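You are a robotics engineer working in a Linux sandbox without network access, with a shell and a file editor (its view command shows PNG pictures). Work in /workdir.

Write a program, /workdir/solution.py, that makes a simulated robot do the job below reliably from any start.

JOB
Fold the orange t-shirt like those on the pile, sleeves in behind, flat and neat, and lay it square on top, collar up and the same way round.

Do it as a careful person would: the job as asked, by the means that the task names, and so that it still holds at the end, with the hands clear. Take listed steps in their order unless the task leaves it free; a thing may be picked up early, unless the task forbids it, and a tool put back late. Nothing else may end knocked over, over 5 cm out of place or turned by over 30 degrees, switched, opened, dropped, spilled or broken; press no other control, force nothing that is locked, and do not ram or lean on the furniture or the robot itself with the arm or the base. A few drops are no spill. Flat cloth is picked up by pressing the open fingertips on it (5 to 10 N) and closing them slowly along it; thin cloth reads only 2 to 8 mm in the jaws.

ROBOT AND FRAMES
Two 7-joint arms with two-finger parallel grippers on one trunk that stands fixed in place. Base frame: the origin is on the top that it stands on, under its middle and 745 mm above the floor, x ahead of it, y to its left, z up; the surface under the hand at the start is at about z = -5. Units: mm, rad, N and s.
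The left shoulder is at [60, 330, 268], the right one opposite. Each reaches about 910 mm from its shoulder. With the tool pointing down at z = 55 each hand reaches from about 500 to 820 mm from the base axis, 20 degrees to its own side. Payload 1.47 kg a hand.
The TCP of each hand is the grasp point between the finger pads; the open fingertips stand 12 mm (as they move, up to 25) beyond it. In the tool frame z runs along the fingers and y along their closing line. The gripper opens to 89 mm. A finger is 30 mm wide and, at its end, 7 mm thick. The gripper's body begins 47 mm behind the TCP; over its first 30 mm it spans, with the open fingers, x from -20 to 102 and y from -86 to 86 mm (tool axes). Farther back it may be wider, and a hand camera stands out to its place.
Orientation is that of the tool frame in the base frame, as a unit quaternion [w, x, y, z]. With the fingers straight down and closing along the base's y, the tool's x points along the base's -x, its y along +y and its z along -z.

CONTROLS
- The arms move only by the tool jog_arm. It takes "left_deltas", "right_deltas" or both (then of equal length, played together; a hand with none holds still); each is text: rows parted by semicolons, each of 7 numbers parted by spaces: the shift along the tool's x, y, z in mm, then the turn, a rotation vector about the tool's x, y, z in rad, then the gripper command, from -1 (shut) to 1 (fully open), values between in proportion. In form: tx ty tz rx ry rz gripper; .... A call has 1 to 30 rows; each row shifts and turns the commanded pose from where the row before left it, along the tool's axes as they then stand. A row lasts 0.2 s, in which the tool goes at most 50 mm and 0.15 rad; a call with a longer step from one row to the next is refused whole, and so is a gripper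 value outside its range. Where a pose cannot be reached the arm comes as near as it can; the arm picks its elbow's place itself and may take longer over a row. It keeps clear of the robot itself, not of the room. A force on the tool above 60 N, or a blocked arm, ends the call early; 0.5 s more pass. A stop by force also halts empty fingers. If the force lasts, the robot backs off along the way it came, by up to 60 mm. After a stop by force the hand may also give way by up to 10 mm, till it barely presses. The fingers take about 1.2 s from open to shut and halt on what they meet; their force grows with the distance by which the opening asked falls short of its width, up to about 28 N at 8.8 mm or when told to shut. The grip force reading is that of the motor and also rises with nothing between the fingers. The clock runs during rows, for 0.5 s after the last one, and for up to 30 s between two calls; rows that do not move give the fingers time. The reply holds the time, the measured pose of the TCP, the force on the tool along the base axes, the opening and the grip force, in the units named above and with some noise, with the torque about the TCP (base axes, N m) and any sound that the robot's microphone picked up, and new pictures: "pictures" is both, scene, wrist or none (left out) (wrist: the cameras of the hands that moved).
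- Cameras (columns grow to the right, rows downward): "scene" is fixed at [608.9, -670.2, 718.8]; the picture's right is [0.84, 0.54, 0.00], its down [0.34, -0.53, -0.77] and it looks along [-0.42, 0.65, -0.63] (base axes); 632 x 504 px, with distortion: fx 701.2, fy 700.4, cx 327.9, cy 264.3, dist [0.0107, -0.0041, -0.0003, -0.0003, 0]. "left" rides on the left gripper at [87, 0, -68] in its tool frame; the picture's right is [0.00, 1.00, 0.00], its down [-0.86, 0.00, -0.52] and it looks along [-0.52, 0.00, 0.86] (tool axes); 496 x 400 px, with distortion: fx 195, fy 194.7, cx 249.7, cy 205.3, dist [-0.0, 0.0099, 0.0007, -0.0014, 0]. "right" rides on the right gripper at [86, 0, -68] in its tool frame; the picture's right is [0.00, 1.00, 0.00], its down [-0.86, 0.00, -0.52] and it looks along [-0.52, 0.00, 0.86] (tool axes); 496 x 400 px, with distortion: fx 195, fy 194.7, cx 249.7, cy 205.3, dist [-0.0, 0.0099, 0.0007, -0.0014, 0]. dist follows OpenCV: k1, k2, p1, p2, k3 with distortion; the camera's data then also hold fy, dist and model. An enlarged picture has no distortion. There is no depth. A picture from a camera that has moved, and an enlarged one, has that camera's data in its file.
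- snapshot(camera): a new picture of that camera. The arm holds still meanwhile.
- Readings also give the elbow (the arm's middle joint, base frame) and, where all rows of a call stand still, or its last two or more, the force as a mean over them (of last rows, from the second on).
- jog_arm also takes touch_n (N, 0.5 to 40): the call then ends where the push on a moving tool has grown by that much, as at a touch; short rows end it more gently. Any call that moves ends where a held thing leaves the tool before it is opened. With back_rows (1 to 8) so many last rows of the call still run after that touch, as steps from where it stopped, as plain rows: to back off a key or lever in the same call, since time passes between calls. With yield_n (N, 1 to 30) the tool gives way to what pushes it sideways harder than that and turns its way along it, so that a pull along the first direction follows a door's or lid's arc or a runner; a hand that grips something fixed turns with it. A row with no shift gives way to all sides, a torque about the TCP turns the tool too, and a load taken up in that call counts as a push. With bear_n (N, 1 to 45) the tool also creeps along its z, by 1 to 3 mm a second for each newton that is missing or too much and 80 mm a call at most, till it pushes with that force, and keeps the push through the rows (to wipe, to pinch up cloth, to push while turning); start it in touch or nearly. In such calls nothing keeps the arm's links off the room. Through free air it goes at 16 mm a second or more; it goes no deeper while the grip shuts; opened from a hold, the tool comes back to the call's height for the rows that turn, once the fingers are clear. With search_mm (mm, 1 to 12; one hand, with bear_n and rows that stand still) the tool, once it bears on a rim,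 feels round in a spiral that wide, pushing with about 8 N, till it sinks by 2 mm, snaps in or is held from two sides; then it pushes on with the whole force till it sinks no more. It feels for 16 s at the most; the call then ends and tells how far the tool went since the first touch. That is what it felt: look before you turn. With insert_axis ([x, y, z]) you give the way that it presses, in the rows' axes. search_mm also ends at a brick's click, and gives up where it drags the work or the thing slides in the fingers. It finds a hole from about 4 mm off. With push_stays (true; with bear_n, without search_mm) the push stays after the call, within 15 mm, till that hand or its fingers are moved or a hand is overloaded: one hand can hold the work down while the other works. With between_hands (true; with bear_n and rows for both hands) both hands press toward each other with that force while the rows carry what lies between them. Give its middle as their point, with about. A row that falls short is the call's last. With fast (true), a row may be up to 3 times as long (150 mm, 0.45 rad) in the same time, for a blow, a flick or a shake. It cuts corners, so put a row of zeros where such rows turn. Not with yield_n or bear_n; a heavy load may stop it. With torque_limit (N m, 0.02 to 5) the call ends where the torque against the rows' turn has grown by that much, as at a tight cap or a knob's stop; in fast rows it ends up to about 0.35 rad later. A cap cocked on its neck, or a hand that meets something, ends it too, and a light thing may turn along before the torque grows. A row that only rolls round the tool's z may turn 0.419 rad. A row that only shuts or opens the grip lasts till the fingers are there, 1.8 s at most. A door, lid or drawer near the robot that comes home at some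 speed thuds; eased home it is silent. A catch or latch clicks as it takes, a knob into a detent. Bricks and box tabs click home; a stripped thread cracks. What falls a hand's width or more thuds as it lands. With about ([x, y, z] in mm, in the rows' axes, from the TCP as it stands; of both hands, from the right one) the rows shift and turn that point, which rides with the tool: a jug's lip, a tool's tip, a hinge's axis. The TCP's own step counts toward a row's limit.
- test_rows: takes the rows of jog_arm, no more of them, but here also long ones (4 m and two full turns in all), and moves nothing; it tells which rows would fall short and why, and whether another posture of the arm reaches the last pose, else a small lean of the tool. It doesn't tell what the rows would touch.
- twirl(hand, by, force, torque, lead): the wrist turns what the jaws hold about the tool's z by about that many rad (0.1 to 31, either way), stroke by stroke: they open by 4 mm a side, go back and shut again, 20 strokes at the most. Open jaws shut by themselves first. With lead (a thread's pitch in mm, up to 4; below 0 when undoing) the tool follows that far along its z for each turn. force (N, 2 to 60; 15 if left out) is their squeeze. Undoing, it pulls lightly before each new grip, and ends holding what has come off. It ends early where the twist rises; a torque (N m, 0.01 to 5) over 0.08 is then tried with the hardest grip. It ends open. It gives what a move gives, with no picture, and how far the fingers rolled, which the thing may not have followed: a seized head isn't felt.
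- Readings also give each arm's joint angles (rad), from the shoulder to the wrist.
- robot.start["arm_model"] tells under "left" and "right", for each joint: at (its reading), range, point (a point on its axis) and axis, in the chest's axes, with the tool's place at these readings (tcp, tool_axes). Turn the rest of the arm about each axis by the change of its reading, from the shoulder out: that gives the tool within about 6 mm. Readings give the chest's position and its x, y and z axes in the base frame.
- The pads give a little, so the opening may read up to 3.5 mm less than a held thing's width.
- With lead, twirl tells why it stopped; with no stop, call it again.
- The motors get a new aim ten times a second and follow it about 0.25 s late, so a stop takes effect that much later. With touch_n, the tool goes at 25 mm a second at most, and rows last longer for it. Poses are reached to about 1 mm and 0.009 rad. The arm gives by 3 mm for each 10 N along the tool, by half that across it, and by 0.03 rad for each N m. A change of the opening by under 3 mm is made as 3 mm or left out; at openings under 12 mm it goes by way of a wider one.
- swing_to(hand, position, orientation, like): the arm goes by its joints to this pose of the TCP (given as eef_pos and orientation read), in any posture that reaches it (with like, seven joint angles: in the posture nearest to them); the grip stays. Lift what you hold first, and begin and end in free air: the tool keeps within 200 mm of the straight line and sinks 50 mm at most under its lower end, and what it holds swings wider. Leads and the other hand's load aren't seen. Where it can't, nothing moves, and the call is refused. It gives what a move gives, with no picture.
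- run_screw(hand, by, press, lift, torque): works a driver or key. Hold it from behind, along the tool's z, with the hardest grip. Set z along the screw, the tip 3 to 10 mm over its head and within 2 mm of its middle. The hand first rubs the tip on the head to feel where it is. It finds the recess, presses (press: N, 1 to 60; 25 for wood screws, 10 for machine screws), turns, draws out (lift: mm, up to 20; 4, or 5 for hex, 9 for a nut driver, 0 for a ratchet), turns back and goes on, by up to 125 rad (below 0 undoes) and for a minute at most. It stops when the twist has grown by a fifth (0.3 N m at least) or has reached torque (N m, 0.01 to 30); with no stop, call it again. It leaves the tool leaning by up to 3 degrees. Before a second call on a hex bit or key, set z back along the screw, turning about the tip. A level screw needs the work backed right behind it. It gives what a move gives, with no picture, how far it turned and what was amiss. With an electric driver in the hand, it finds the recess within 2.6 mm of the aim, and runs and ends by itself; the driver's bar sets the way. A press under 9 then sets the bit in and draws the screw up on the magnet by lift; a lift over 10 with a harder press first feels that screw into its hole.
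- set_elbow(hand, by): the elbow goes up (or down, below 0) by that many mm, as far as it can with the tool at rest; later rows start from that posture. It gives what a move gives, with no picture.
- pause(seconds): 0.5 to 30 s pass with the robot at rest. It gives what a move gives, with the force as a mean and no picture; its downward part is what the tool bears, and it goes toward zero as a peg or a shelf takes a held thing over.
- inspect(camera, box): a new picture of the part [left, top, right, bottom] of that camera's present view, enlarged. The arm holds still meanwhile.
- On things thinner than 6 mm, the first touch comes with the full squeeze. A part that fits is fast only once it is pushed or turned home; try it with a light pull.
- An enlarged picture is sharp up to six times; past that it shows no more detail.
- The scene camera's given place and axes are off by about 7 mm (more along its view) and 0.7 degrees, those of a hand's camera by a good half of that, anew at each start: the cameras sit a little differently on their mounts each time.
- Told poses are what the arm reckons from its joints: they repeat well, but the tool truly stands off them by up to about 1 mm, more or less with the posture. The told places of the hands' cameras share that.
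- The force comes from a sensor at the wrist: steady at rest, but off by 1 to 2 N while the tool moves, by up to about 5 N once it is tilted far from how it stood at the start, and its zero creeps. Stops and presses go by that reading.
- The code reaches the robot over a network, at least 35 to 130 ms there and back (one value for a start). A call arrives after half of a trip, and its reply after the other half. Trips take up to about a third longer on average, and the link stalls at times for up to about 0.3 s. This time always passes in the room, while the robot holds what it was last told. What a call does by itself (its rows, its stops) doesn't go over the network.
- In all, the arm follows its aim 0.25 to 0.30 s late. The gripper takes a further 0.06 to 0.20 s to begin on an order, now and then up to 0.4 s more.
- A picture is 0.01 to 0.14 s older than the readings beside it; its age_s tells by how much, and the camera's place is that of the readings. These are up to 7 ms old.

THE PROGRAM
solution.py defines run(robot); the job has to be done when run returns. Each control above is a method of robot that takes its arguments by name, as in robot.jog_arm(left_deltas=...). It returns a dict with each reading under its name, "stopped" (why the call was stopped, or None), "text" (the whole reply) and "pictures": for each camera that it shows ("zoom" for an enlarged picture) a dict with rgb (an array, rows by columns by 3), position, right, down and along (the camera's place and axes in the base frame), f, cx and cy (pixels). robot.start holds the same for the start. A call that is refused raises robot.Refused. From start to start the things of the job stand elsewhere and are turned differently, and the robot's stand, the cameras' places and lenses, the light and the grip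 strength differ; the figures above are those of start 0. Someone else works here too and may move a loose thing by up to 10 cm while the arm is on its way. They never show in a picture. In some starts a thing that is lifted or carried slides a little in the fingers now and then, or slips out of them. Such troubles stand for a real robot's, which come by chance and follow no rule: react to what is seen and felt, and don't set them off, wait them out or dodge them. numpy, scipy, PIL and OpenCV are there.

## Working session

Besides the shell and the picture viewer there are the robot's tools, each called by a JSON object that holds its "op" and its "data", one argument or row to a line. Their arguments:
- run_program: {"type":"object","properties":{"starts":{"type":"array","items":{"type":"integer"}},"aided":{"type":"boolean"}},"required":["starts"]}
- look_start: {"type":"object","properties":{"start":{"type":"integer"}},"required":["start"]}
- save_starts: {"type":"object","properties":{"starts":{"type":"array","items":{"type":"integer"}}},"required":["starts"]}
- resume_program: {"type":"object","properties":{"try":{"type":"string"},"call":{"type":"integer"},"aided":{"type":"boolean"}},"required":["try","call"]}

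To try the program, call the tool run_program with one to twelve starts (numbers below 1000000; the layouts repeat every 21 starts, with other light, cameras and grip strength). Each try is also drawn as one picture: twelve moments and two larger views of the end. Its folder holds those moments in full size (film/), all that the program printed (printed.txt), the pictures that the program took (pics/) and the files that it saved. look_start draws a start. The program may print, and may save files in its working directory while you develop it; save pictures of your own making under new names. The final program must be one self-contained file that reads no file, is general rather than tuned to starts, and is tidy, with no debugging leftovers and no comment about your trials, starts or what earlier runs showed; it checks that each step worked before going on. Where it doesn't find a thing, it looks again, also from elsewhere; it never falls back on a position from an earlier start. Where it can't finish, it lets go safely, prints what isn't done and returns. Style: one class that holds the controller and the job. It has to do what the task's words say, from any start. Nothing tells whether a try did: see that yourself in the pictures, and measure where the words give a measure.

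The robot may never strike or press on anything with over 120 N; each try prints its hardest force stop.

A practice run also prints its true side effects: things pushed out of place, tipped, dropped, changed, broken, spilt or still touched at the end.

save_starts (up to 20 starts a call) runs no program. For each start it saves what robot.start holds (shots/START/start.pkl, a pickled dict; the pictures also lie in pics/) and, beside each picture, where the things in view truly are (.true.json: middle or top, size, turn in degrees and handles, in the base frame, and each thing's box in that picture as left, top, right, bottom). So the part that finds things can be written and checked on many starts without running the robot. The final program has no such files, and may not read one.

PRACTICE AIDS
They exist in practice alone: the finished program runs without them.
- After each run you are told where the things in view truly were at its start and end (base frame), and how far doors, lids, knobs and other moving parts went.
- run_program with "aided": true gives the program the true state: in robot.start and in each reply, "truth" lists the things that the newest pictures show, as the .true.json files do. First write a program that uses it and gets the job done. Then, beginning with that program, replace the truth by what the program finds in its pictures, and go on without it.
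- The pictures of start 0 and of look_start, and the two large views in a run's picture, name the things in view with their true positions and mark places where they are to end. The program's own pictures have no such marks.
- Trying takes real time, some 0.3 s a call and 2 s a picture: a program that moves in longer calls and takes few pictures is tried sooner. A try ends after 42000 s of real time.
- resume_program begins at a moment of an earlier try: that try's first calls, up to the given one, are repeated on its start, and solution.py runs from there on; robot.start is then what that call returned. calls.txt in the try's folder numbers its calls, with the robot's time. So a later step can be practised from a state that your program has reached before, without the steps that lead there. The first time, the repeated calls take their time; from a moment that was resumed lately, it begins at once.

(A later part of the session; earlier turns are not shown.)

View /workdir/dev/m.png

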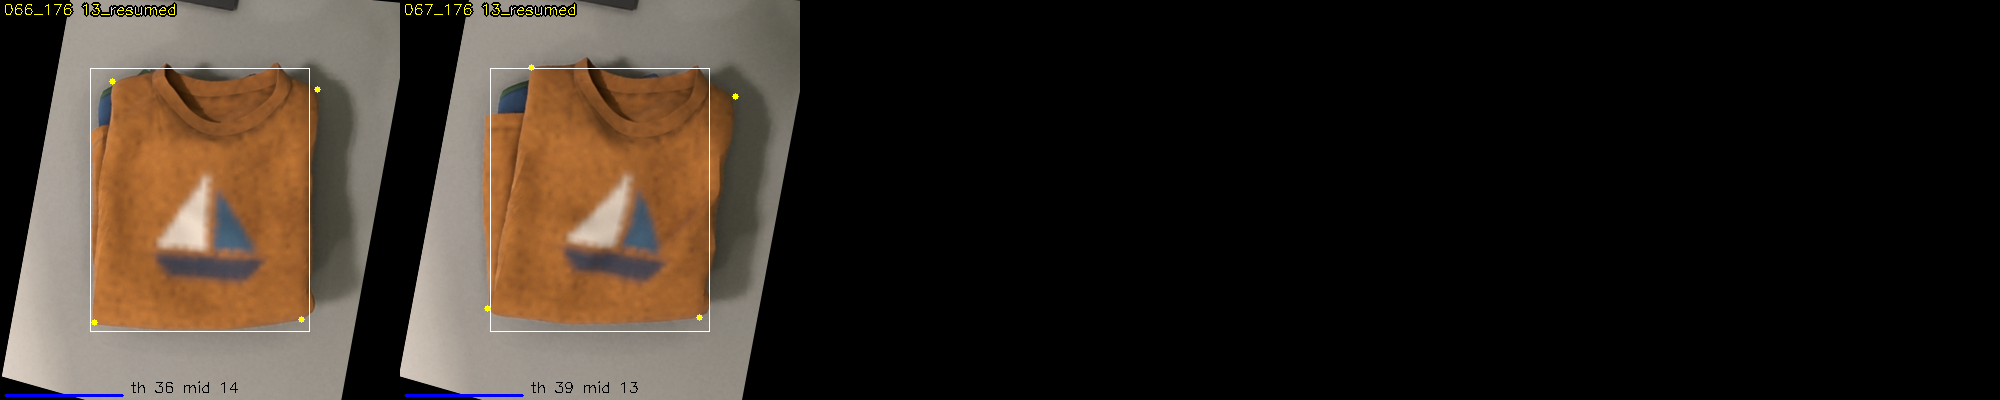

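```bash
cd /workdir && ls . dev src && cat src/a_head.py src/b_cloth.py
```

```text
.:
dev
old
pics
runs
shots
solution.py
src
start0

dev:
__pycache__
balls.py
base.py
build.sh
coll.py
core.py
dr.sh
dry.py
ed.py
exp.py
exp024.py
exp040.py
exp052.py
exp054.py
exp055.py
exp060.py
exp066.py
fd.py
fin.py
fitballs.py
lib.py
m.png
m2.png
mock.py
mont.py
nullfit.py
own.py
pics.py
pile.py
pileseq.py
pk.py
pl.sh
plan.py
probe.py
pv.py
res.py
rows.py
show.py
slv.py
surv.py
two.py
two2.py
view.py
why.py

src:
a_head.py
b_cloth.py
c_arm.py
d_see.py
e_job.py
z_dev.py
"""Fold the orange t-shirt and lay it on the pile of folded shirts.

The shirt is shaken out and laid face down, its sides and sleeves are folded
in, the collar half is folded over the hem half, and the folded shirt is raised
by one side and drawn onto the pile. The hand cameras check every step.

Lengths are in mm and angles in rad. A frame is (x, y, heading) on the table.
A waypoint is (x, y, height over the table, yaw, tilt x, tilt y) of the shut
fingertips, the opening, and the third joint's angle for an arm that swings
there. A track is an array of waypoints, with time along its first axis, and
a job is one or two tracks side by side. Hand 0 is the left one.
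"""
import itertools
from functools import partial

import cv2
import numpy as np
from scipy.optimize import least_squares
from scipy.sparse.csgraph import dijkstra
from scipy.spatial import cKDTree
from scipy.spatial.transform import Rotation

HANDS = (0, 1)
NAMES = ("left", "right")
SIDES = np.array([1.0, -1.0])
UP = np.array([0.0, 0.0, 1.0])
QUARTER = np.pi / 2
HOVER = 100.0
ROUNDS = 5
CLIMB = 1.25

# From the fingertips to the TCP and to the wrist's level, and from the tool's axis to the wrist.
TIP, TOOL, WRIST = 25.0, 272.0, 76.0

# The hand camera's place (from the fingertips) and axes, in the tool's axes.
CAMERA = np.array([87.0, 0.0, -93.0])
CAMERA_AXES = np.array([[0, 1, 0], [-0.857, 0, -0.515], [-0.515, 0, 0.857]])

# Balls around the hand: centre from the fingertips, radius, and the share of the opening that it moves by.
HAND_BALLS = np.array([
    [0, 2, -20, 17, 0.5], [0, -2, -20, 17, -0.5], [0, 31, -82, 19, 0.45], [0, -31, -82, 19, -0.45],
    [0, 22, -125, 34, 0], [0, -22, -125, 34, 0], [93, 0, -105, 21, 0], [52, 0, -130, 14, 0], [-36, 0, -110, 25, 0],
    [0, 0, -185, 45, 0], [0, 0, -235, 44, 0], [0, 0, -285, 44, 0]])

# Balls around the arm: a joint, the joint along whose axis it lies off that, how far, how far inward, and the radius.
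ARM_BALLS = np.array([
    [5, 4, 0, 15, 45], [5, 4, 0, -45, 54], [5, 4, -82, -42, 58], [5, 4, -160, 0, 50], [5, 4, -235, -12, 72],
    [3, 4, 70, -82, 54], [3, 4, 0, -80, 56], [3, 4, 0, 22, 66], [1, 2, 250, 22, 66], [1, 2, 160, 20, 62],
    [1, 2, 90, 80, 68], [1, 2, 0, 80, 62]])
RADII = np.r_[HAND_BALLS[:, 3], ARM_BALLS[:, 4]]

# The trunk's foot, bracket and mast, as rods: two ends and a radius.
TRUNK = (((0, 0, 0), (0, 0, 40), 54), ((-80, 0, 90), (30, 0, 90), 32), ((15, 0, 0), (-130, 0, 800), 18))

# Half of the flat shirt's outline, from the middle of its hem: toward the collar, and to the side.
HALF_SHIRT = np.array([[0, 159], [260, 162], [256, 202], [341, 247], [399, 130], [424, 60], [438, 52],
                       [424, 22]], float)
SHIRT = np.vstack([HALF_SHIRT, HALF_SHIRT[::-1] * [1, -1]])
HEM, SLEEVE, LENGTH = HALF_SHIRT[0], HALF_SHIRT[3], HALF_SHIRT[6, 0]
CORNERS = np.array([HEM, HEM * (1, -1)])


# -------------------------------------------------------------------- geometry

def norm(v):
    return np.sqrt(dot(v, v))


def unit(v):
    return v / np.maximum(norm(v), 1e-9)[..., None]


def dot(a, b):
    return np.einsum("...i,...i", a, b)


def heading(v):
    return np.arctan2(v[..., 1], v[..., 0])


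def toward(angle):
    return np.stack([np.cos(angle), np.sin(angle)], -1)


def wrap(angle, about=0.0, period=2 * np.pi):
    return (angle - about + period / 2) % period - period / 2 + about


def turned(vectors, angle):
    vectors = np.asarray(vectors, float)
    return vectors[..., :1] * toward(angle) + vectors[..., 1:2] * toward(angle + QUARTER)


def to_base(frame, points):
    """Points given in a frame, in the base's axes."""
    return frame[..., :2] + turned(points, frame[..., 2])


def to_frame(frame, points):
    """Points given in the base's axes, in a frame."""
    return turned(points - frame[..., :2], -frame[..., 2])


def at_height(places, z):
    return np.concatenate([places, np.full(places.shape[:-1] + (1,), z)], -1)


def mesh(*axes):
    return np.stack(np.meshgrid(*axes, indexing="ij"), -1)


def box(half):
    """The corners of a box about the origin."""
    return np.array([[1, 1], [-1, 1], [-1, -1], [1, -1]]) * np.asarray(half, float)


def outside_box(points, half):
    """How far points lie outside a box about the origin; below zero inside it."""
    over = np.abs(points) - half
    return norm(np.maximum(over, 0)) + np.minimum(over.max(-1), 0)


def to_rod(points, first, second):
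    """How far points lie from the line between two ends."""
    points, rod = points - first, np.subtract(second, first)
    return norm(points - np.clip(dot(points, rod) / dot(rod, rod), 0, 1)[..., None] * rod)


def along_outline(corners, spacing):
    """Evenly spaced points on a closed outline."""
    loop = np.vstack([corners, corners[:1]]).astype(float)
    run_up = np.r_[0, np.cumsum(norm(np.diff(loop, axis=0)))]
    at = np.arange(0, run_up[-1], spacing)
    return np.stack([np.interp(at, run_up, column) for column in loop.T], -1)


def area(outline):
    return cv2.contourArea(outline.astype(np.float32))


def depth_in(outline, points):
    """How far points lie inside an outline; below zero outside it."""
    outline = outline.astype(np.float32)
    return np.array([cv2.pointPolygonTest(outline, point, True) for point in points.tolist()])


def centroid(outline):
    moments = cv2.moments(outline.astype(np.float32))
    return np.array([moments["m10"], moments["m01"]]) / moments["m00"]


# -------------------------------------------------------------------- tracks

def way(place, height, yaw, tilt=(0, 0), opening=0.0, elbow=0.0):
    return np.array([place[0], place[1], height, yaw, tilt[0], tilt[1], opening, elbow], float)


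def raised(waypoints, height):
    """The waypoints, lifted to at least a height."""
    return np.maximum(waypoints, np.where(np.arange(8) == 2, height, -np.inf))


def opened(waypoints, opening):
    return np.where(np.arange(8) == 6, opening, waypoints)


def placed(frame, track):
    """A track given in a frame, in the base's axes."""
    track = np.array(track)
    track[..., :2], track[..., 4:6] = to_base(frame, track[..., :2]), turned(track[..., 4:6], frame[2])
    track[..., 3] += frame[2]
    return track


def subdivide(track, parts):
    """The track with its legs cut into so many equal parts."""
    parts = np.broadcast_to(parts, len(track) - 1)
    return np.concatenate([*(np.linspace(*leg, endpoint=False) for leg in zip(track, track[1:], parts)), track[-1:]])


def rotations(vectors):
    return Rotation.from_rotvec(vectors.reshape(-1, 3)).as_matrix().reshape(*vectors.shape, 3)


def tool_axes(track):
    """The tool's axes, as columns, at each waypoint: straight down at its yaw, then tilted."""
    return (rotations(at_height(turned(track[..., 4:6], -QUARTER), 0.0))
            @ rotations(at_height(np.pi * toward(track[..., 3] / 2), 0.0)))


def room_between(first, second):
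    """The room between two arms, given as the centres of their balls."""
    squares = dot(first, first)[..., None] + dot(second, second)[..., None, :] - 2 * first @ second.swapaxes(-1, -2)
    return (np.sqrt(np.abs(squares)) - (RADII[:, None] + RADII)).min((-1, -2))


def cramp(room):
    """What it costs in a plan to have only so much room."""
    return np.maximum(25 - room, 0) ** 2 / 25 + 3 * np.maximum(-room, 0)


# -------------------------------------------------------------------- pictures

def camera_of(picture, mount=np.zeros(6)):
    """A picture's camera, as its place and its axes in rows, corrected for how it sits on its mount."""
    axes = np.array([picture["right"], picture["down"], picture["along"]])
    return picture["position"] + mount[3:] @ axes, Rotation.from_rotvec(mount[:3] / 500).as_matrix() @ axes


def pixels_of(picture, rays):
    """The pixels at which rays, given in the camera's axes, show."""
    x, y = (rays[..., axis] / np.maximum(rays[..., 2], 1) for axis in (0, 1))
    k1, k2, p1, p2, k3 = picture.get("dist", np.zeros(5))
    r = np.minimum(x * x + y * y, 4)
    gain = 1 + r * (k1 + r * (k2 + r * k3))
    column = picture["f"] * (x * gain + 2 * p1 * x * y + p2 * (r + 2 * x * x)) + picture["cx"]
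    row = picture.get("fy", picture["f"]) * (y * gain + p1 * (r + 2 * y * y) + 2 * p2 * x * y) + picture["cy"]
    return np.clip(np.stack([column, row], -1), -1e4, 1e4)


def rays_of(picture, pixels):
    """The rays, in the camera's axes, through pixels of a hand camera's whole picture."""
    lens = np.array([[picture["f"], 0, picture["cx"]], [0, picture["fy"], picture["cy"]], [0, 0, 1]])
    flat = cv2.undistortPoints(np.array(pixels, float)[:, None], lens, np.array(picture["dist"], float))
    return at_height(flat[:, 0], 1.0)


def land(camera, rays, z):
    """Where a camera's rays meet a level plane."""
    position, axes = camera
    rays = rays @ axes
    return position[:2] + rays[:, :2] * (z - position[2]) / np.minimum(rays[:, 2:], -0.05)


def in_view(pixels):
    """How far pixels lie inside that part of a hand camera's picture which the open hand leaves free."""
    across, row = np.abs(pixels[..., 0] - 248), pixels[..., 1]
    return np.min([248 - across, row, 325 - row, np.maximum(238 - row, 72 - across)], axis=0)


def tints(picture, camera, points):
    """How warm and how green, on a log scale, a picture shows points of the base frame; nan where it doesn't."""
    light = np.log(cv2.GaussianBlur(picture["rgb"].astype(np.float32), (0, 0), 0.8) + 6)
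    tint = light @ np.array([[1, -0.5], [0, 1], [-1, -0.5]], np.float32)
    pixels = pixels_of(picture, (points - camera[0]) @ camera[1].T).astype(np.float32)
    seen = cv2.remap(tint, pixels, None, cv2.INTER_LINEAR, borderValue=(np.nan, np.nan))
    if "dist" in picture:
        seen[in_view(pixels) < 0] = np.nan
    return seen


def edges_of(picture):
    """The rays through a picture's edges, and those one pixel farther along them, the bright side on the left."""
    down, right = np.gradient(cv2.GaussianBlur(picture["rgb"][..., 2].astype(np.float32), (0, 0), 1.2))
    strong = cv2.Canny((50 * right).astype(np.int16), (50 * down).astype(np.int16), 100, 150, L2gradient=True) > 0
    pixels = np.argwhere(strong)[:, ::-1]
    along = unit(np.c_[-down[strong], right[strong]])
    free = in_view(pixels) > 3
    return rays_of(picture, pixels[free]), rays_of(picture, (pixels + along)[free])


def outline_of(places, mask):
    """The outline of the largest patch in a map, anticlockwise in steps of 2 mm; None if there is no large one."""
    mask = cv2.morphologyEx(mask.astype(np.uint8), cv2.MORPH_OPEN, np.ones((3, 3), np.uint8))
    mask = cv2.morphologyEx(mask, cv2.MORPH_CLOSE, np.ones((5, 5), np.uint8))
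    patches = [places[patch[:, 0, 1], patch[:, 0, 0]]
               for patch in cv2.findContours(mask, cv2.RETR_EXTERNAL, cv2.CHAIN_APPROX_NONE)[0]]
    largest = max(patches, key=area, default=None)
    if largest is None or area(largest) < 10000:
        return None
    return along_outline(np.mean([np.roll(largest, shift, 0) for shift in range(-2, 3)], 0), 2)


def rectangle_around(points, normals, inner):
    """The heading and the four sides' offsets of the rectangle around the inner places that most edges lie on."""
    found = []
    for angle in np.arange(0, QUARTER, 0.01):
        votes, offsets = 0, []
        for normal in angle + QUARTER * np.arange(4):
            least = (inner @ toward(normal)).max()
            facing = points[np.abs(wrap(normals - normal)) < 0.12]
            counts = np.histogram(facing @ toward(normal), 200, (least, least + 1200))[0]
            counts = np.convolve(counts, [1, 2, 2, 2, 1], "same") + 100 * (np.arange(200) == 5)
            votes += counts.max()
            offsets.append(least + 6 * counts.argmax() + 3)
        found.append((votes, angle, *offsets))
    return np.array(max(found)[1:])


def fit_box(outline, about):
    """The frame and half size of the box that an outline's sides lie on, its heading near a given one."""
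    tangents = np.roll(outline, -8, 0) - np.roll(outline, 8, 0)
    angle = np.angle(np.sum(np.exp(4j * heading(tangents)))) / 4
    for spread in (0.25, 0.15):
        off = wrap(heading(tangents) - angle, 0, QUARTER)
        angle += off[np.abs(off) < spread].mean()
    angle = wrap(angle, about, QUARTER)
    low, high = np.percentile(turned(outline, -angle), [5, 95], axis=0)
    return np.r_[turned((low + high) / 2, angle), angle], (high - low) / 2


# -------------------------------------------------------------------- the shirt's outline

def corners_of(outline, least=0.8):
    """The indices of an outline's outward corners."""
    bend = wrap(heading(np.roll(outline, -15, 0) - outline) - heading(outline - np.roll(outline, 15, 0)))
    sharpest = np.max([np.roll(bend, shift) for shift in range(-15, 16)], 0)
    return np.flatnonzero((bend == sharpest) & (bend > least))


def outermost(points, direction):
    return points[np.argmax(points @ np.asarray(direction, float))]


def find_hem(outline, about):
    """The frame of a hem that lies free, heading into the shirt about as given, and its two corners; else None."""
    found = []
    for first, second in itertools.permutations(corners_of(outline), 2):
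        edge = np.roll(outline, -first, 0)[:(second - first) % len(outline) + 1]
        frame = np.r_[(edge[0] + edge[-1]) / 2, heading(edge[-1] - edge[0]) + QUARTER]
        sides = np.array([outline[first - 55] - edge[0], outline[(second + 55) % len(outline)] - edge[-1]])
        faults = np.r_[abs(norm(edge[-1] - edge[0]) - 2 * HEM[1] + 12) / 35, abs(len(edge) - HEM[1]) / 25,
                       np.abs(to_frame(frame, edge)[:, 0]).max() / 35, np.abs(wrap(heading(sides) - frame[2])) / 0.6]
        if faults.max() < 1 and abs(wrap(frame[2] - about)) < 0.6:
            found.append((faults.sum(), frame, edge[[0, -1]]))
    if not found:
        return None
    _, frame, ends = min(found, key=lambda option: option[0])
    return frame, np.array([outermost(outline[norm(outline - end) < 25], turned((-1, side), frame[2]))
                            for end, side in zip(ends, (1, -1))])


def fit_points(points, outline, frame):
    """The frame near a given one that lays points on an outline."""
    near, scale = cKDTree(outline), np.array([1, 1, 0.005])
    return least_squares(lambda trial: np.r_[near.query(to_base(trial, points))[0], 0.5 * (trial - frame) / scale],
                         frame, loss="cauchy", f_scale=6, x_scale=scale, max_nfev=60).x


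# -------------------------------------------------------------------- the hands' tracks

def pinch(place, yaw, opening):
    return [way(place, HOVER, yaw, opening=opening), way(place, 3, yaw, opening=opening), way(place, 9, yaw)]


def release(waypoint, onward, opening=26):
    """Opens the fingers a little, brushes the cloth out of them and leaves upward."""
    return [waypoint + way(share * np.asarray(onward), rise, 0, opening=opening)
            for share, rise in ((0, 0), (1, 6), (1, 40), (0, HOVER))]


def carry(first, second):
    """Joins two jobs so that the hands keep their distance while they turn from the one to the other."""
    ways = np.linspace(first[-1], second[0], 6)
    spread = first[-1, :, :2] - first[-1, :, :2].mean(0)
    ways[..., :2] = ways[..., :2].mean(1, keepdims=True) + turned(spread, ways[..., 3] - ways[0, :, 3])
    return np.concatenate([first, ways[1:-1], second])


def trail(place, inward, lane):
    """Lifts the shirt by one spot, turns it and trails it out along a lane, so that its far end comes first."""
    yaw = inward + wrap(lane[2] - inward - 1.7) - lane[2]
    lay = [way((along, 0), height, yaw) for along, height in ((140, 530), (40, 420), (260, 130), (400, 55), (450, 14))]
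    return np.vstack([*pinch(place, inward, 28), way(place, 200, inward),
                      placed(lane, lay + release(lay[-1], (20, 0), 32))])[:, None]


def hang_by_ends(ends, site):
    """Lifts the shirt by both ends, the left one first, and lays it down with its hem at a site's origin."""
    yaw, half = heading(ends[0] - ends[1]), 0.48 * norm(ends[0] - ends[1])
    lift = [pinch(end, yaw, 28) + [way(end + 0.04 * (ends.mean(0) - end), 250, yaw)] for end in ends]
    lay = [[way((along, across), height, wrap(QUARTER, yaw - site[2]))
            for along, height in ((10, 400), (-20, 350), (220, 50), (310, 14))] for across in (half, -half)]
    lay = [track + release(track[-1], (0, 0), 40) for track in lay]
    return carry(np.stack(lift, 1), placed(site, np.stack(lay, 1)))


def lay_by_hem(site, half=145.0):
    """Shakes the shirt that hangs from its hem, lays it down collar first and draws it on to unroll the collar."""
    lay = [[way((LENGTH + 65, across), 530, QUARTER), way((LENGTH + 50, across), 425, QUARTER),
            way((150, across), 75, QUARTER), way((10, across), 14, QUARTER, (0.5, 0))] for across in (half, -half)]
    return placed(site, np.stack([track + release(track[-1], (-15, 0)) for track in lay], 1))


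def hang_by_hem(hem, corners, site, flip):
    """Peels the shirt off the table by its hem and lays it down at a site, if asked on its other face."""
    spots, yaw = corners + turned([(2, -14), (2, 14)], hem[2]), hem[2] + QUARTER
    lift = [pinch(spot, yaw, 30) + [way(spot + 150 * toward(hem[2]), 465, yaw)] for spot in spots]
    lay = lay_by_hem(site, norm(spots[0] - spots[1]) / 2 - 1)
    lay[..., 3] = yaw + wrap(site[2] - hem[2] + flip * np.pi)
    return carry(np.stack(lift, 1), lay[:, ::-1] if flip else lay)


def fold_over(place, end, yaw, opening, arch):
    """Takes the cloth's edge at a place and carries it over an arch: shares of the way, heights and backward tilts."""
    onward = unit(end - place)
    track = [way(place + share * (end - place), height, yaw, -tilt * onward) for share, height, tilt in arch]
    return np.array(pinch(place, yaw, opening) + track + release(track[-1], 22 * onward, 24))


def fold_side(outline, crease):
    """Folds a side in by its hem corner and its sleeve, in the shirt's frame."""
    side, steps, tracks = np.sign(crease), np.arange(1, 7) / 6, []
    for spot in outermost(outline, (-1, side)) + (14, -2 * side), outermost(outline, (0.3, side)) + (-4, -5 * side):
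        end = spot * (1, -1) + (0, 2 * crease + 5 * side)
        heights = 8 + 6 * steps + 0.36 * norm(end - spot) * np.sin(np.pi * steps)
        tracks.append(fold_over(spot, end, 0, 30, zip((1 - np.cos(np.pi * steps)) / 2, heights, 0.55 * steps)))
    return np.stack(tracks, 1)


def fold_down(outline):
    """Folds the collar half over the hem half by the shoulders, in the shirt's frame.

    The hands keep low until the sleeves are rolled under, so that these can't swing out.
    """
    chest, tracks = outline[np.abs(outline[:, 0] - 360) < 20, 1], []
    arch = ((0.02, 35, 0), (0.13, 55, 0.1), (0.29, 60, 0.24), (0.48, 70, 0.4), (0.69, 130, 0.4), (0.9, 95, 0.4), (1, 22, 0.4))
    for side in (1, -1):
        across = side * ((side * chest).max() - 17)
        spot = np.array([outline[np.abs(outline[:, 1] - across) < 3, 0].max() - 12, across])
        splay = way((0, 0), 0, 0, (0, -0.18 * side))
        tracks.append(fold_over(spot, np.array([2, across + 2 * side]), QUARTER, 50, arch) + splay)
    return np.stack(tracks, 1)


def scoop(side, half, along=10):
    """Slips one finger under a side of the folded shirt as the other comes down on it, in that shirt's frame."""
    track = [way((along, side * (half - inward)), height, 0, (0, -0.42 * side), opening)
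             for inward, height, opening in ((17, HOVER, 56), (17, 10.6, 56), (25, 9.3, 38), (33, 6.5, 20), (33, 6.5, 0))]
    return subdivide(np.array(track), (1, 4, 4, 1))


def hoist(side, half):
    """Raises the scooped side so far that only the other side still rests."""
    return np.array([way((10, side * (half - 24 - rise ** 2 / 190)), rise + 8, 0, (0, -0.42 * side))
                     for rise in (12, 40, 65, 90)])
```

```bash
cd /workdir && cat src/c_arm.py
```

```text
class ShirtFolder:
    """The controller of both arms and the steps of the job. A step that fails raises RuntimeError."""

    def __init__(self, robot):
        self.robot = robot
        self.reading = robot.start
        self.random = np.random.default_rng(0)
        models = [robot.start["arm_model"][name] for name in NAMES]
        self.model_angles = np.array([model["at"] for model in models])
        self.model_range = np.array([model["range"] for model in models])
        self.model_pivots = unit(np.array([model["axis"] for model in models]))
        self.model_tool = np.array([model["tool_axes"] for model in models]).swapaxes(1, 2)
        self.model_places = np.array([[*model["point"], model["tcp"]] for model in models]) + robot.start["chest position"]
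        self.model_places[:, 7] += TIP * self.model_tool[..., 2]
        self.shoulder = self.model_places[:, 1]
        self.lens = [robot.start["pictures"][name] for name in NAMES]
        self.mount, self.white = np.zeros((2, 6)), np.zeros((2, 2))
        self.table_z, self.pile_height = -5.0, 40.0
        self.edges = self.walls = np.zeros((0, 3))
        self.pile = self.pile_half = self.pile_shape = None
        self.shirt = self.frame = self.face_up = None
        self.under_way = {}
        self.state = [self.read_state(hand) for hand in HANDS]

    # ---------------------------------------------------------------- the arms' geometry, for arrays of hands too

    def azimuth(self, hand, place):
        return heading(place[..., :2] - self.shoulder[hand, :2])

    def tips(self, track):
        return track[..., :3] + self.table_z * UP

    def chain(self, hand, joints):
        """At some joint angles: the places of the joints and fingertips, the joints' axes and the tool's axes."""
        turns = rotations((joints - self.model_angles[hand])[..., None] * self.model_pivots[hand])
        for joint in range(1, 7):
            turns[..., joint, :, :] = turns[..., joint - 1, :, :] @ turns[..., joint, :, :]
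        links = dot(turns, np.diff(self.model_places[hand], axis=-2)[..., None, :])
        places = self.shoulder[hand][..., None, :] + np.cumsum(np.insert(links, 0, 0, axis=-2), axis=-2)
        return places, dot(turns, self.model_pivots[hand][..., None, :]), turns[..., 6, :, :] @ self.model_tool[hand]

    def follow(self, hand, joints, tips, axes, free=np.ones((7, 1))):
        """The joint angles one step on toward a pose, by the least motion of the free joints, as the robot picks it."""
        places, pivots, tool = self.chain(hand, joints)
        miss = np.concatenate([(tips - places[..., 7, :]) / 300, np.cross(tool, axes, axis=-2).sum(-1) / 2], -1)
        effects = np.concatenate([np.cross(pivots, places[..., 7:, :] - places[..., :7, :]) / 300, pivots], -1) * free
        step = (effects @ np.linalg.solve(effects.swapaxes(-1, -2) @ effects + 1e-3 * np.eye(6), miss[..., None]))[..., 0]
        return joints + step / np.maximum(norm(step) / 0.7, 1)[..., None]

    def posture(self, hand, waypoints):
        """The joint angles with which an arm takes up waypoints, its elbow up."""
        joints = np.zeros_like(waypoints[..., :7]) + (0, -0.2, 0, 1.9, 0, 1.3, 0)
        joints[..., 0] = -SIDES[hand] * self.azimuth(hand, waypoints) - waypoints[..., 7]
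        joints[..., 2] = waypoints[..., 7]
        joints[..., 6] = SIDES[hand] * (waypoints[..., 3] - self.azimuth(hand, waypoints))
        axes = tool_axes(self.lean(hand, waypoints))
        for _ in range(6):
            joints = self.follow(hand, joints, self.tips(waypoints), axes, np.arange(7)[:, None] != 2)
        return joints

    def lean(self, hand, track):
        """The track with the tool leant toward or away from the shoulder as far as reaching it takes."""
        track, out = track.copy(), toward(self.azimuth(hand, track))
        tips = self.tips(track) - self.shoulder[hand]
        for _ in range(5):
            angle, outward = norm(track[..., 4:6]), dot(track[..., 4:6], out)
            level = norm(tips[..., :2] - TOOL * np.sinc(angle / np.pi)[..., None] * track[..., 4:6]) - WRIST * np.cos(outward)
            rise = tips[..., 2] + TOOL * np.cos(angle) - WRIST * np.sin(outward)
            nearest, farthest = (np.sqrt(np.maximum(span ** 2 - rise ** 2, 110 ** 2)) for span in (160, 628))
            track[..., 4:6] += np.clip((level - np.clip(level, nearest, farthest)) / TOOL, -0.2, 0.2)[..., None] * out
        return track

    def body(self, hand, joints, opening):
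        """The centres of the balls around an arm, and the room that it has to fixed things."""
        places, pivots, tool = self.chain(hand, joints)
        balls = HAND_BALLS[:, :3] + np.multiply.outer(opening, HAND_BALLS[:, 4:] * (0, 1, 0))
        joint, link, along, inward, _ = ARM_BALLS.T
        off = (pivots[..., link, :] * along[:, None] + pivots[..., joint, :] * inward[:, None]) * SIDES[hand][..., None, None]
        centres = np.concatenate([places[..., 7:, :] + balls @ tool.swapaxes(-1, -2), places[..., joint, :] - off], -2)
        own, other = self.shoulder[hand][..., None, :], self.shoulder[1 - hand][..., None, :]
        heights, order = centres[..., 2] - self.table_z + 12, np.arange(len(RADII))
        gaps = [np.where(order > 1, heights, np.inf),
                np.maximum(self.to_pile(centres[..., :2]), heights - self.pile_height) + 8,
                np.where(order < len(HAND_BALLS), to_rod(centres, own * (1 - UP), own) - 75, np.inf),
                *(to_rod(centres, *ends) - radius for *ends, radius in ((other * (1 - UP), other, 75), *TRUNK)),
                *(wall[2] - centres[..., :2] @ wall[:2] - 20 for wall in self.walls)]
        return centres, (np.min(gaps, 0) - RADII).min(-1)

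    def sweep(self, hand, track):
        """What body gives, for an arm that plays a track; nearing a joint's limit or a lock counts as a lack of room."""
        legs = np.abs(np.diff(track, axis=0))
        sizes = np.maximum(norm(legs[..., :3]) / 50, legs[..., 3] / 0.35)
        joints = [self.posture(hand, track[0])]
        track = self.lean(hand, subdivide(track, [int(size.max()) + 1 for size in sizes]))
        for tips, axes in zip(self.tips(track)[1:], tool_axes(track)[1:]):
            joints.append(self.follow(hand, joints[-1], tips, axes))
        joints = np.array(joints)
        centres, room = self.body(hand, joints, track[..., 6])
        to_limits = np.minimum(joints - self.model_range[hand, :, 0], self.model_range[hand, :, 1] - joints).min(-1)
        to_lock = np.hypot(np.sin(joints[..., 1]), np.maximum(np.cos(joints[..., 2]), 0))
        return centres, np.min([room, 200 * to_limits - 16, 120 * to_lock - 50, 100 * joints[..., 5] + 5], axis=0)

    def rooms(self, hands, jobs, leeway):
        """For many jobs: the least room of each arm, between the arms, and around cloth that both hold.

        Leaning for the sake of reach and working low at the table's edge count as a lack of room.
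        """
        centres, rooms = self.sweep(hands, jobs)
        most_lean = np.where(np.minimum.accumulate(jobs[..., 6]) > 0, 0.17, 0.55) + 0.3 * np.minimum(leeway[..., 0], 1)
        to_reach = 35 - 35 * (norm(self.lean(hands, jobs) - jobs) / most_lean) ** 1.5
        rooms = np.concatenate([rooms, to_reach, self.on_table(jobs[..., :2]) + jobs[..., 2]]).min(0)
        if hands.shape[1] == 1:
            other = self.shoulder[1 - hands, None]
            return np.c_[rooms, (to_rod(centres, other, other + 550 * UP) - 72 - RADII).min((0, 3))]
        cloth = self.to_stands(np.linspace(jobs[..., 0, :2], jobs[..., 1, :2], 7)).min((0, 1)) + 25
        return np.c_[rooms, room_between(centres[:, :, 0], centres[:, :, 1]).min(0), cloth]

    def assign(self, jobs, leeway=1.0):
        """Gives each of several like jobs to the hands that have the most room for it.

        Where room is short it tries other elbow postures and, within a leeway, turns and leans of the tools.
        Returns a plan for each job: its cost, its least room and each hand's track.
        """
        count, width, leeway = len(jobs), jobs[0].shape[1], np.reshape(leeway, (-1, 1, 1, 1))
        choices = np.tile(mesh(*[HANDS] * (width + 1)).reshape(-1, width + 1), (count, 1))
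        hands, family = (choices[:, :1] + np.arange(width)) % 2, np.arange(len(choices)).reshape(count, -1)
        plain = np.repeat(np.stack(jobs, 1), family.shape[1], 1)
        roll = plain[..., 3] - self.azimuth(hands, plain)
        middle = (roll.min(0) + roll.max(0)) / 2
        turn = np.pi * (np.floor(-middle / np.pi) + choices[:, 1:])
        plain[..., 3] += turn
        tracks, changes = plain.copy(), np.zeros((len(choices), width, 5))
        cost, room = np.full((2, len(choices)), np.inf)
        tried, trials = family.ravel(), changes.copy()
        for _ in range(4 + 8 // count):
            varied = plain[:, tried]
            varied[..., 4:6] *= 1 - np.minimum(0.5 * leeway * np.abs(trials[..., 3:4]), 1)
            varied[..., 3:6] += leeway * trials[..., :3] * (0.3, 0.12, 0.12)
            varied[..., 7] = 0.7 * trials[..., 4]
            rooms = self.rooms(hands[tried], varied, leeway)
            costs = cramp(rooms).sum(1) + (trials ** 2 @ (9, 6, 6, 8, 0.5) + 0.2 * np.abs(middle + turn)[tried]).sum(1)
            for trial, which in enumerate(tried):
                if costs[trial] < cost[which]:
                    cost[which], room[which] = costs[trial], rooms[trial].min()
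                    tracks[:, which], changes[which] = varied[:, trial], trials[trial]
            leaders = np.take_along_axis(family, np.argsort(cost[family])[:, :2], 1)
            tried = leaders[cost[leaders[:, 0]] > 2].ravel()
            if not tried.size:
                break
            tried = np.repeat(tried, max(2, 40 // len(tried)))
            steps = self.random.normal(0, 0.8, changes[tried].shape) * (self.random.random(changes[tried].shape) < 0.35)
            trials = np.clip(changes[tried] + steps, -1.8, 1.8)
        return [(cost[best], room[best], dict(zip(hands[best].tolist(), tracks[:, best].swapaxes(0, 1))))
                for best in leaders[:, 0]]

    def stops(self, hand, goal):
        """Waypoints for a hand's swings: where it stands, its goal, places over these, and places where it may wait."""
        state, roll = self.state[hand], np.clip(goal[3] - self.azimuth(hand, goal), -1.6, 1.6)
        eased = way(state, state[2], state[3], elbow=np.clip(state[7], -1, 1))
        return np.array([state, goal, raised(goal, 260), raised(eased, 200), raised(eased, 420)]
                        + [way(self.shoulder[hand, :2] + reach * toward(angle), 625 - 0.3 * reach, angle + roll)
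                           for reach, angles in ((215, np.linspace(-1.2, 1.6, 6)), (400, np.array([0.8, 1.4, 2.0])))
                           for angle in SIDES[hand] * angles])

    # ---------------------------------------------------------------- moving

    def read(self, hand, name):
        return np.array(self.reading[f"{NAMES[hand]}_{name}"], float)

    def read_pose(self, hand):
        return self.read(hand, "eef_pos"), Rotation.from_quat(np.roll(self.read(hand, "orientation"), -1)).as_matrix()

    def read_state(self, hand):
        """The waypoint at which the hand stands, its yaw unwound as the last joint is."""
        position, axes = self.read_pose(hand)
        tilt = unit(axes[:2, 2]) * np.arccos(np.clip(-axes[2, 2], -1, 1))
        yaw = heading(Rotation.from_rotvec([-tilt[1], tilt[0], 0]).apply(axes[:, 0]))
        tip, opening, joints = position + TIP * axes[:, 2], self.read(hand, "opening"), self.read(hand, "joint angles")
        yaw = wrap(yaw, self.azimuth(hand, tip) + SIDES[hand] * joints[6])
        return way(tip, tip[2] - self.table_z, yaw, tilt, opening if opening > 18 else 0, joints[2])

    def rows(self, tracks, step, turn):
        """Cuts tracks into rows of equal duration: the TCP's place, its axes and the opening at each."""
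        parts = 10
        dense = {hand: self.lean(hand, subdivide(np.array([self.state[hand], *track]), parts))
                 for hand, track in tracks.items()}
        cost = 1e-6
        for path in dense.values():
            turns = Rotation.from_matrix(tool_axes(path))
            cost = np.maximum(cost, norm(np.diff(path[:, :3], axis=0)) / step)
            cost = np.maximum(cost, (turns[:-1].inv() * turns[1:]).magnitude() / turn)
        clock = np.r_[0, np.cumsum(cost)]
        legs = [np.linspace(a, b, int(np.ceil(b - a)) + 1)[1:] for a, b in zip(clock[::parts], clock[parts::parts])]
        rows = {}
        for hand, path in dense.items():
            path = np.stack([np.interp(np.concatenate(legs), clock, column) for column in path.T], -1)
            axes = tool_axes(path)
            openings = np.repeat([waypoint[6] for waypoint in tracks[hand]], [len(leg) for leg in legs])
            rows[hand] = list(zip(self.tips(path) - TIP * axes[:, :, 2], axes, openings))
        return rows

    def deltas(self, hand, rows):
        """Rows as the text that jog_arm takes."""
        position, axes = self.read_pose(hand)
        lines = []
        for next_position, next_axes, opening in rows:
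            values = [*(next_position - position) @ axes, *Rotation.from_matrix(axes.T @ next_axes).as_rotvec(),
                      min(opening / 44.5 - 1, 1)]
            lines.append(" ".join(f"{value:.4f}" for value in values))
            position, axes = next_position, next_axes
        return ";".join(lines)

    def command(self, control, **arguments):
        """Calls a control that moves the robot, and notes where the hands then stand."""
        try:
            self.reading = control(**arguments)
        except self.robot.Refused as refusal:
            raise RuntimeError(str(refusal)) from refusal
        self.state = [self.read_state(hand) for hand in HANDS]
        if self.reading["stopped"]:
            raise RuntimeError(self.reading["stopped"])

    def move(self, tracks, step=42.0, turn=0.125, **options):
        """Plays the hands' tracks together from where they stand."""
        rows = self.rows(tracks, step, turn)
        for first in range(0, len(next(iter(rows.values()))), 30):
            part = {hand: listed[first:first + 30] for hand, listed in rows.items()}
            self.command(self.robot.jog_arm, **options,
                         **{NAMES[hand] + "_deltas": self.deltas(hand, part[hand]) for hand in part})
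            if "bear_n" not in options and any(norm(self.read_pose(hand)[0] - part[hand][-1][0]) > 15 for hand in part):
                raise RuntimeError("a move fell short")

    def swing(self, hand, waypoint):
        """Swings an empty hand to a waypoint. Tells whether the robot took the order."""
        axes = tool_axes(self.lean(hand, waypoint))
        try:
            self.command(self.robot.swing_to, hand=NAMES[hand], position=(self.tips(waypoint) - TIP * axes[:, 2]).tolist(),
                         orientation=np.roll(Rotation.from_matrix(axes).as_quat(), 1).tolist(),
                         like=self.posture(hand, waypoint).tolist())
        except RuntimeError as trouble:
            if not isinstance(trouble.__cause__, self.robot.Refused):
                raise
            return False
        return True

    def swing_rooms(self, hand, postures):
        """The room along an arm's swing from each of its postures to each, with the other arm in each of its own."""
        centres, room = self.body(hand, np.linspace(postures[hand][:, None], postures[hand][None], 14), self.state[hand][6])
        waiting, _ = self.body(1 - hand, postures[1 - hand], self.state[1 - hand][6])
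        tips = centres[..., :2, :].mean(-2)
        room = np.min([room, tips[..., 2] - self.table_z - 80, 200 - to_rod(tips, tips[0], tips[-1] + 1)], axis=0)
        return np.minimum(room[..., None], room_between(centres[..., None, :, :], waiting))

    def approach(self, tracks):
        """Swings the empty hands in turn to the starts of their tracks; a hand without one gets out of the way."""
        goals = [tracks[hand][0] if hand in tracks else state for hand, state in enumerate(self.state)]
        self.settle([opened(raised(state, HOVER), min(state[6], goal[6])) for state, goal in zip(self.state, goals)])
        stops = [self.stops(hand, goals[hand]) for hand in HANDS]
        postures = [np.vstack([self.read(hand, "joint angles"), self.posture(hand, stops[hand][1:])]) for hand in HANDS]
        count = len(stops[0])
        start, end, other = np.indices((count,) * 3)
        costs, final = np.full((count ** 2 + 1,) * 2, np.inf), []
        for hand, (stride, other_stride) in enumerate(((count, 1), (1, count))):
            room, turn = self.swing_rooms(hand, postures), np.abs(postures[hand][:, None] - postures[hand]).max(-1)
            free = room.min(0) > min(room[0, 0, 0, 0] - 5, -10)
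            costs[start * stride + other * other_stride, end * stride + other * other_stride] = np.where(
                free, 3 + turn[..., None] + cramp(room - 10).mean(0) + cramp(room).max(0), np.inf)
            if hand in tracks:
                final.append(np.where(turn[1] < 0.03, 1, np.inf))
            else:
                waiting, _ = self.body(hand, postures[hand], self.state[hand][6])
                between = room_between(self.sweep(1 - hand, tracks[1 - hand])[0][:, None], waiting).min(0)
                final.append(np.where((stops[hand][:, 2] > 400) & (between > 0), 5 * cramp(between / 3), np.inf))
        costs[:-1, -1] = np.add.outer(*final).ravel()
        here = 0
        while (onward := dijkstra(costs.T, indices=count ** 2, return_predecessors=True)[1][here]) != count ** 2:
            if onward < 0:
                raise RuntimeError("there is no free way for the arms")
            hand = int(onward // count == here // count)
            if self.swing(hand, stops[hand][divmod(onward, count)[hand]]):
                here = onward
            else:
                costs[here, onward] = np.inf
        self.settle([opened(state, goal[6]) for state, goal in zip(self.state, goals)])

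    def settle(self, waypoints):
        """Moves each hand to a waypoint close by, unless it is there."""
        tracks = {hand: [waypoints[hand]] for hand in HANDS if norm(waypoints[hand] - self.state[hand]) > 4}
        if tracks:
            self.move(tracks)

    def touch(self, place, start, end):
        """The height at which shut fingertips, going down between two heights, touch something."""
        jobs = [np.array([[way(place, height, yaw)] for height in (start + 50, start, max(end, 0))]) for yaw in (0, QUARTER)]
        tracks = min(self.assign(jobs, 0), key=lambda plan: plan[0])[2]
        (hand, track), = tracks.items()
        self.approach(tracks)
        self.move({hand: track[1:2]})
        try:
            self.move({hand: [way(place, end, track[0, 3])]}, step=3, touch_n=3)
        except RuntimeError:
            height = self.state[hand][2]
            self.move({hand: track[:1]})
            return height
        raise RuntimeError("the fingers felt nothing where a surface should be")
```

```bash
cd /workdir && cat src/d_see.py
```

```text
    # ---------------------------------------------------------------- seeing

    def tint(self, shots, places, height):
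        """How much warmer and greener than the table the shots, as (hand, picture), show places on average."""
        points = at_height(places, self.table_z + height)
        seen = np.array([tints(picture, camera_of(picture, self.mount[hand]), points) - self.white[hand]
                         for hand, picture in shots])
        return np.nansum(seen, 0) / np.maximum(np.isfinite(seen).sum(0), 1)

    def warmth(self, shots, centre, half, height):
        """A map from above: its cells' places, and how warm in colour the things on the table are there."""
        places = centre + mesh(*[np.linspace(-half, half, 500)] * 2)
        return places, self.tint(shots, places, height)[..., 0] * (self.on_table(places) > 5)

    def on_table(self, places):
        return np.min(self.edges[:, 2] - places @ self.edges[:, :2].T, axis=-1, initial=1e3)

    def to_pile(self, places):
        if self.pile is None:
            return np.full(places.shape[:-1], np.inf)
        return outside_box(to_frame(self.pile, places), self.pile_half + 8)

    def to_stands(self, places):
        return np.min([norm(places) - 58, *(norm(places - at[:2]) - 68 for at in self.shoulder)], axis=0)

    def to_things(self, places):
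        return np.minimum(self.to_stands(places), self.to_pile(places))

    def survey(self):
        """Turns both hands high over the table to see all of it, and the walls. Returns the shots."""
        shots = []
        if self.reading is self.robot.start:
            shots += enumerate(self.lens)
        else:
            inward = self.random.uniform(0.1, 0.4)
            self.approach({hand: way(at[:2] + (300, -inward * at[1]), 450, -2.4, opening=89)[None]
                           for hand, at in enumerate(self.shoulder)})
        starts = list(self.state)
        for share in (0.8, 0.4, 0, -0.4):
            self.move({hand: [way(start, 450, share * np.copysign(np.pi, start[3]), opening=89)] * 2
                       for hand, start in enumerate(starts)}, pictures="wrist")
            shots += [(hand, self.reading["pictures"][NAMES[hand]]) for hand in HANDS]
        return shots

    def find_pile(self, shots):
        """Finds the pile's rough place. Returns its outline."""
        places, warmth = self.warmth(shots, np.array([200, 0]), 900, self.pile_height)
        outline = outline_of(places, warmth < -0.33)
        if outline is None:
            raise RuntimeError("no pile of folded shirts is in sight")
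        self.pile, self.pile_half = fit_box(outline, 0)
        return outline

    def read_room(self, shots):
        """Finds the cameras' colour casts, the pile's rough place, the table's edges and the walls."""
        ahead = at_height(mesh(np.arange(150, 450, 10.0), np.arange(-300, 300, 10.0)), self.table_z)
        for hand in HANDS:
            seen = [tints(picture, camera_of(picture), ahead) for taker, picture in shots if taker == hand]
            self.white[hand] = np.nanmedian(seen, axis=(0, 1, 2))
        pile = self.find_pile(shots)
        self.find_table(shots, np.vstack([pile + 15 * unit(pile - self.pile[:2])]
                                         + [shoulder[:2] + box((30, 30)) for shoulder in self.shoulder]))
        walls = []
        for side, edge in enumerate(self.edges):
            span = np.linspace(-self.edges[side - 1, 2], self.edges[side - 3, 2], 40)
            beyond = turned(mesh(edge[2] + np.arange(40, 140, 10), span), heading(edge))
            tint = self.tint(shots, beyond, 0)
            if np.mean(tint[..., 1] - tint[..., 0] / 2 > 0.07) > max(0.15, 3 * np.mean(tint[..., 0] > 0.2)):
                walls.append(edge + [0, 0, 15])
        self.walls = np.reshape(walls, (-1, 3))

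    def find_table(self, shots, inner):
        """Fits the table's edges, and with them how each camera sits on its mount, to the edges in the shots."""
        edges = [edges_of(picture) for _, picture in shots]

        def landed(mounts, which=0):
            return np.vstack([land(camera_of(picture, mounts[hand]), rays[which], self.table_z)
                              for (hand, picture), rays in zip(shots, edges)])

        def misses(guess):
            points = landed(guess[5:].reshape(2, 6))
            return (dot(points, toward(guess[0] + sides * QUARTER)) - guess[1 + sides]) / far

        told = np.zeros((2, 6))
        normals = heading(landed(told, 1) - landed(told)) - QUARTER
        eyes = np.repeat([picture["position"] for _, picture in shots], [len(rays[0]) for rays in edges], axis=0)
        far = np.maximum(norm(at_height(landed(told), self.table_z) - eyes) / 500, 1) ** 1.5
        guess = np.r_[rectangle_around(landed(told), normals, inner), told.ravel()]
        sides = np.round((normals - guess[0]) / QUARTER).astype(int) % 4
        kept = (np.abs(misses(guess)) < 18) & (np.abs(wrap(normals - guess[0], 0, QUARTER)) < 0.12)
        doubt = np.r_[0.1, [30] * 4, [3] * 12]
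        fit = least_squares(lambda trial: np.r_[0.6 * np.arcsinh(misses(trial)[kept] / 2), (trial - guess) / doubt],
                            guess, max_nfev=12).x
        self.edges = np.c_[toward(fit[0] + QUARTER * np.arange(4)), fit[1:5]]
        self.mount = fit[5:].reshape(2, 6)

    def viewpoint(self, places):
        """The hand and the waypoint from which its camera sees some places best from above."""
        centre = (places.min(0) + places.max(0)) / 2
        shifts = np.arange(-240, 241, 60)
        grid = mesh(shifts, shifts, (330, 400, 470), np.arange(-4, 5) * np.pi / 6, (0, 0.15, 0.3)).reshape(-1, 5)
        ways = opened(np.c_[grid[:, :4], grid[:, 4:] * toward(grid[:, 3]), np.zeros((len(grid), 2))], 89)
        axes = tool_axes(ways)
        ways[:, :2] += centre - (axes @ CAMERA)[:, :2]
        rays = (at_height(places, 0.0) - (ways[:, :3] + axes @ CAMERA)[:, None]) @ axes @ CAMERA_AXES.T
        sight = np.minimum(in_view(pixels_of(self.lens[0], rays)).min(1), 10) - 0.06 * norm(grid[:, :2])
        ways, sight = ways[np.argsort(-sight)[:900]], -np.sort(-sight)[:900]
        found = []
        for hand in HANDS:
            merit = (sight - cramp(self.sweep(hand, ways[None])[1][0] - 15) - 400 * norm(self.lean(hand, ways) - ways)
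                     - 1.5 * np.abs(ways[:, 3] - self.state[hand][3]) + 0.01 * ways[:, 2]
                     - 0.01 * norm(ways[:, :2] - self.shoulder[hand, :2]))
            found.append((merit.max(), hand, ways[merit.argmax()]))
        return max(found)[1:]

    def look(self, places, height=4.0, margin=50.0):
        """Takes an enlarged picture of some places from above and returns it as a map of warmth."""
        centre = (places.min(0) + places.max(0)) / 2
        places = places[np.argmax(places @ toward(np.arange(16) * np.pi / 8).T, axis=0)]
        hand, waypoint = self.viewpoint(places)
        self.approach({hand: waypoint[None]})
        position, axes = self.read_pose(hand)
        around = at_height(places + margin * unit(places - centre), self.table_z)
        pixels = pixels_of(self.lens[hand], ((around - position) @ axes - CAMERA - TIP * UP) @ CAMERA_AXES.T)
        part = np.clip([pixels.min(0), pixels.max(0)], 0, (495, 325)).astype(int).ravel().tolist()
        picture = self.robot.inspect(camera=NAMES[hand], box=part)["pictures"]["zoom"]
        return self.warmth([(hand, picture)], centre, np.abs(around[:, :2] - centre).max() + 30, height)
```

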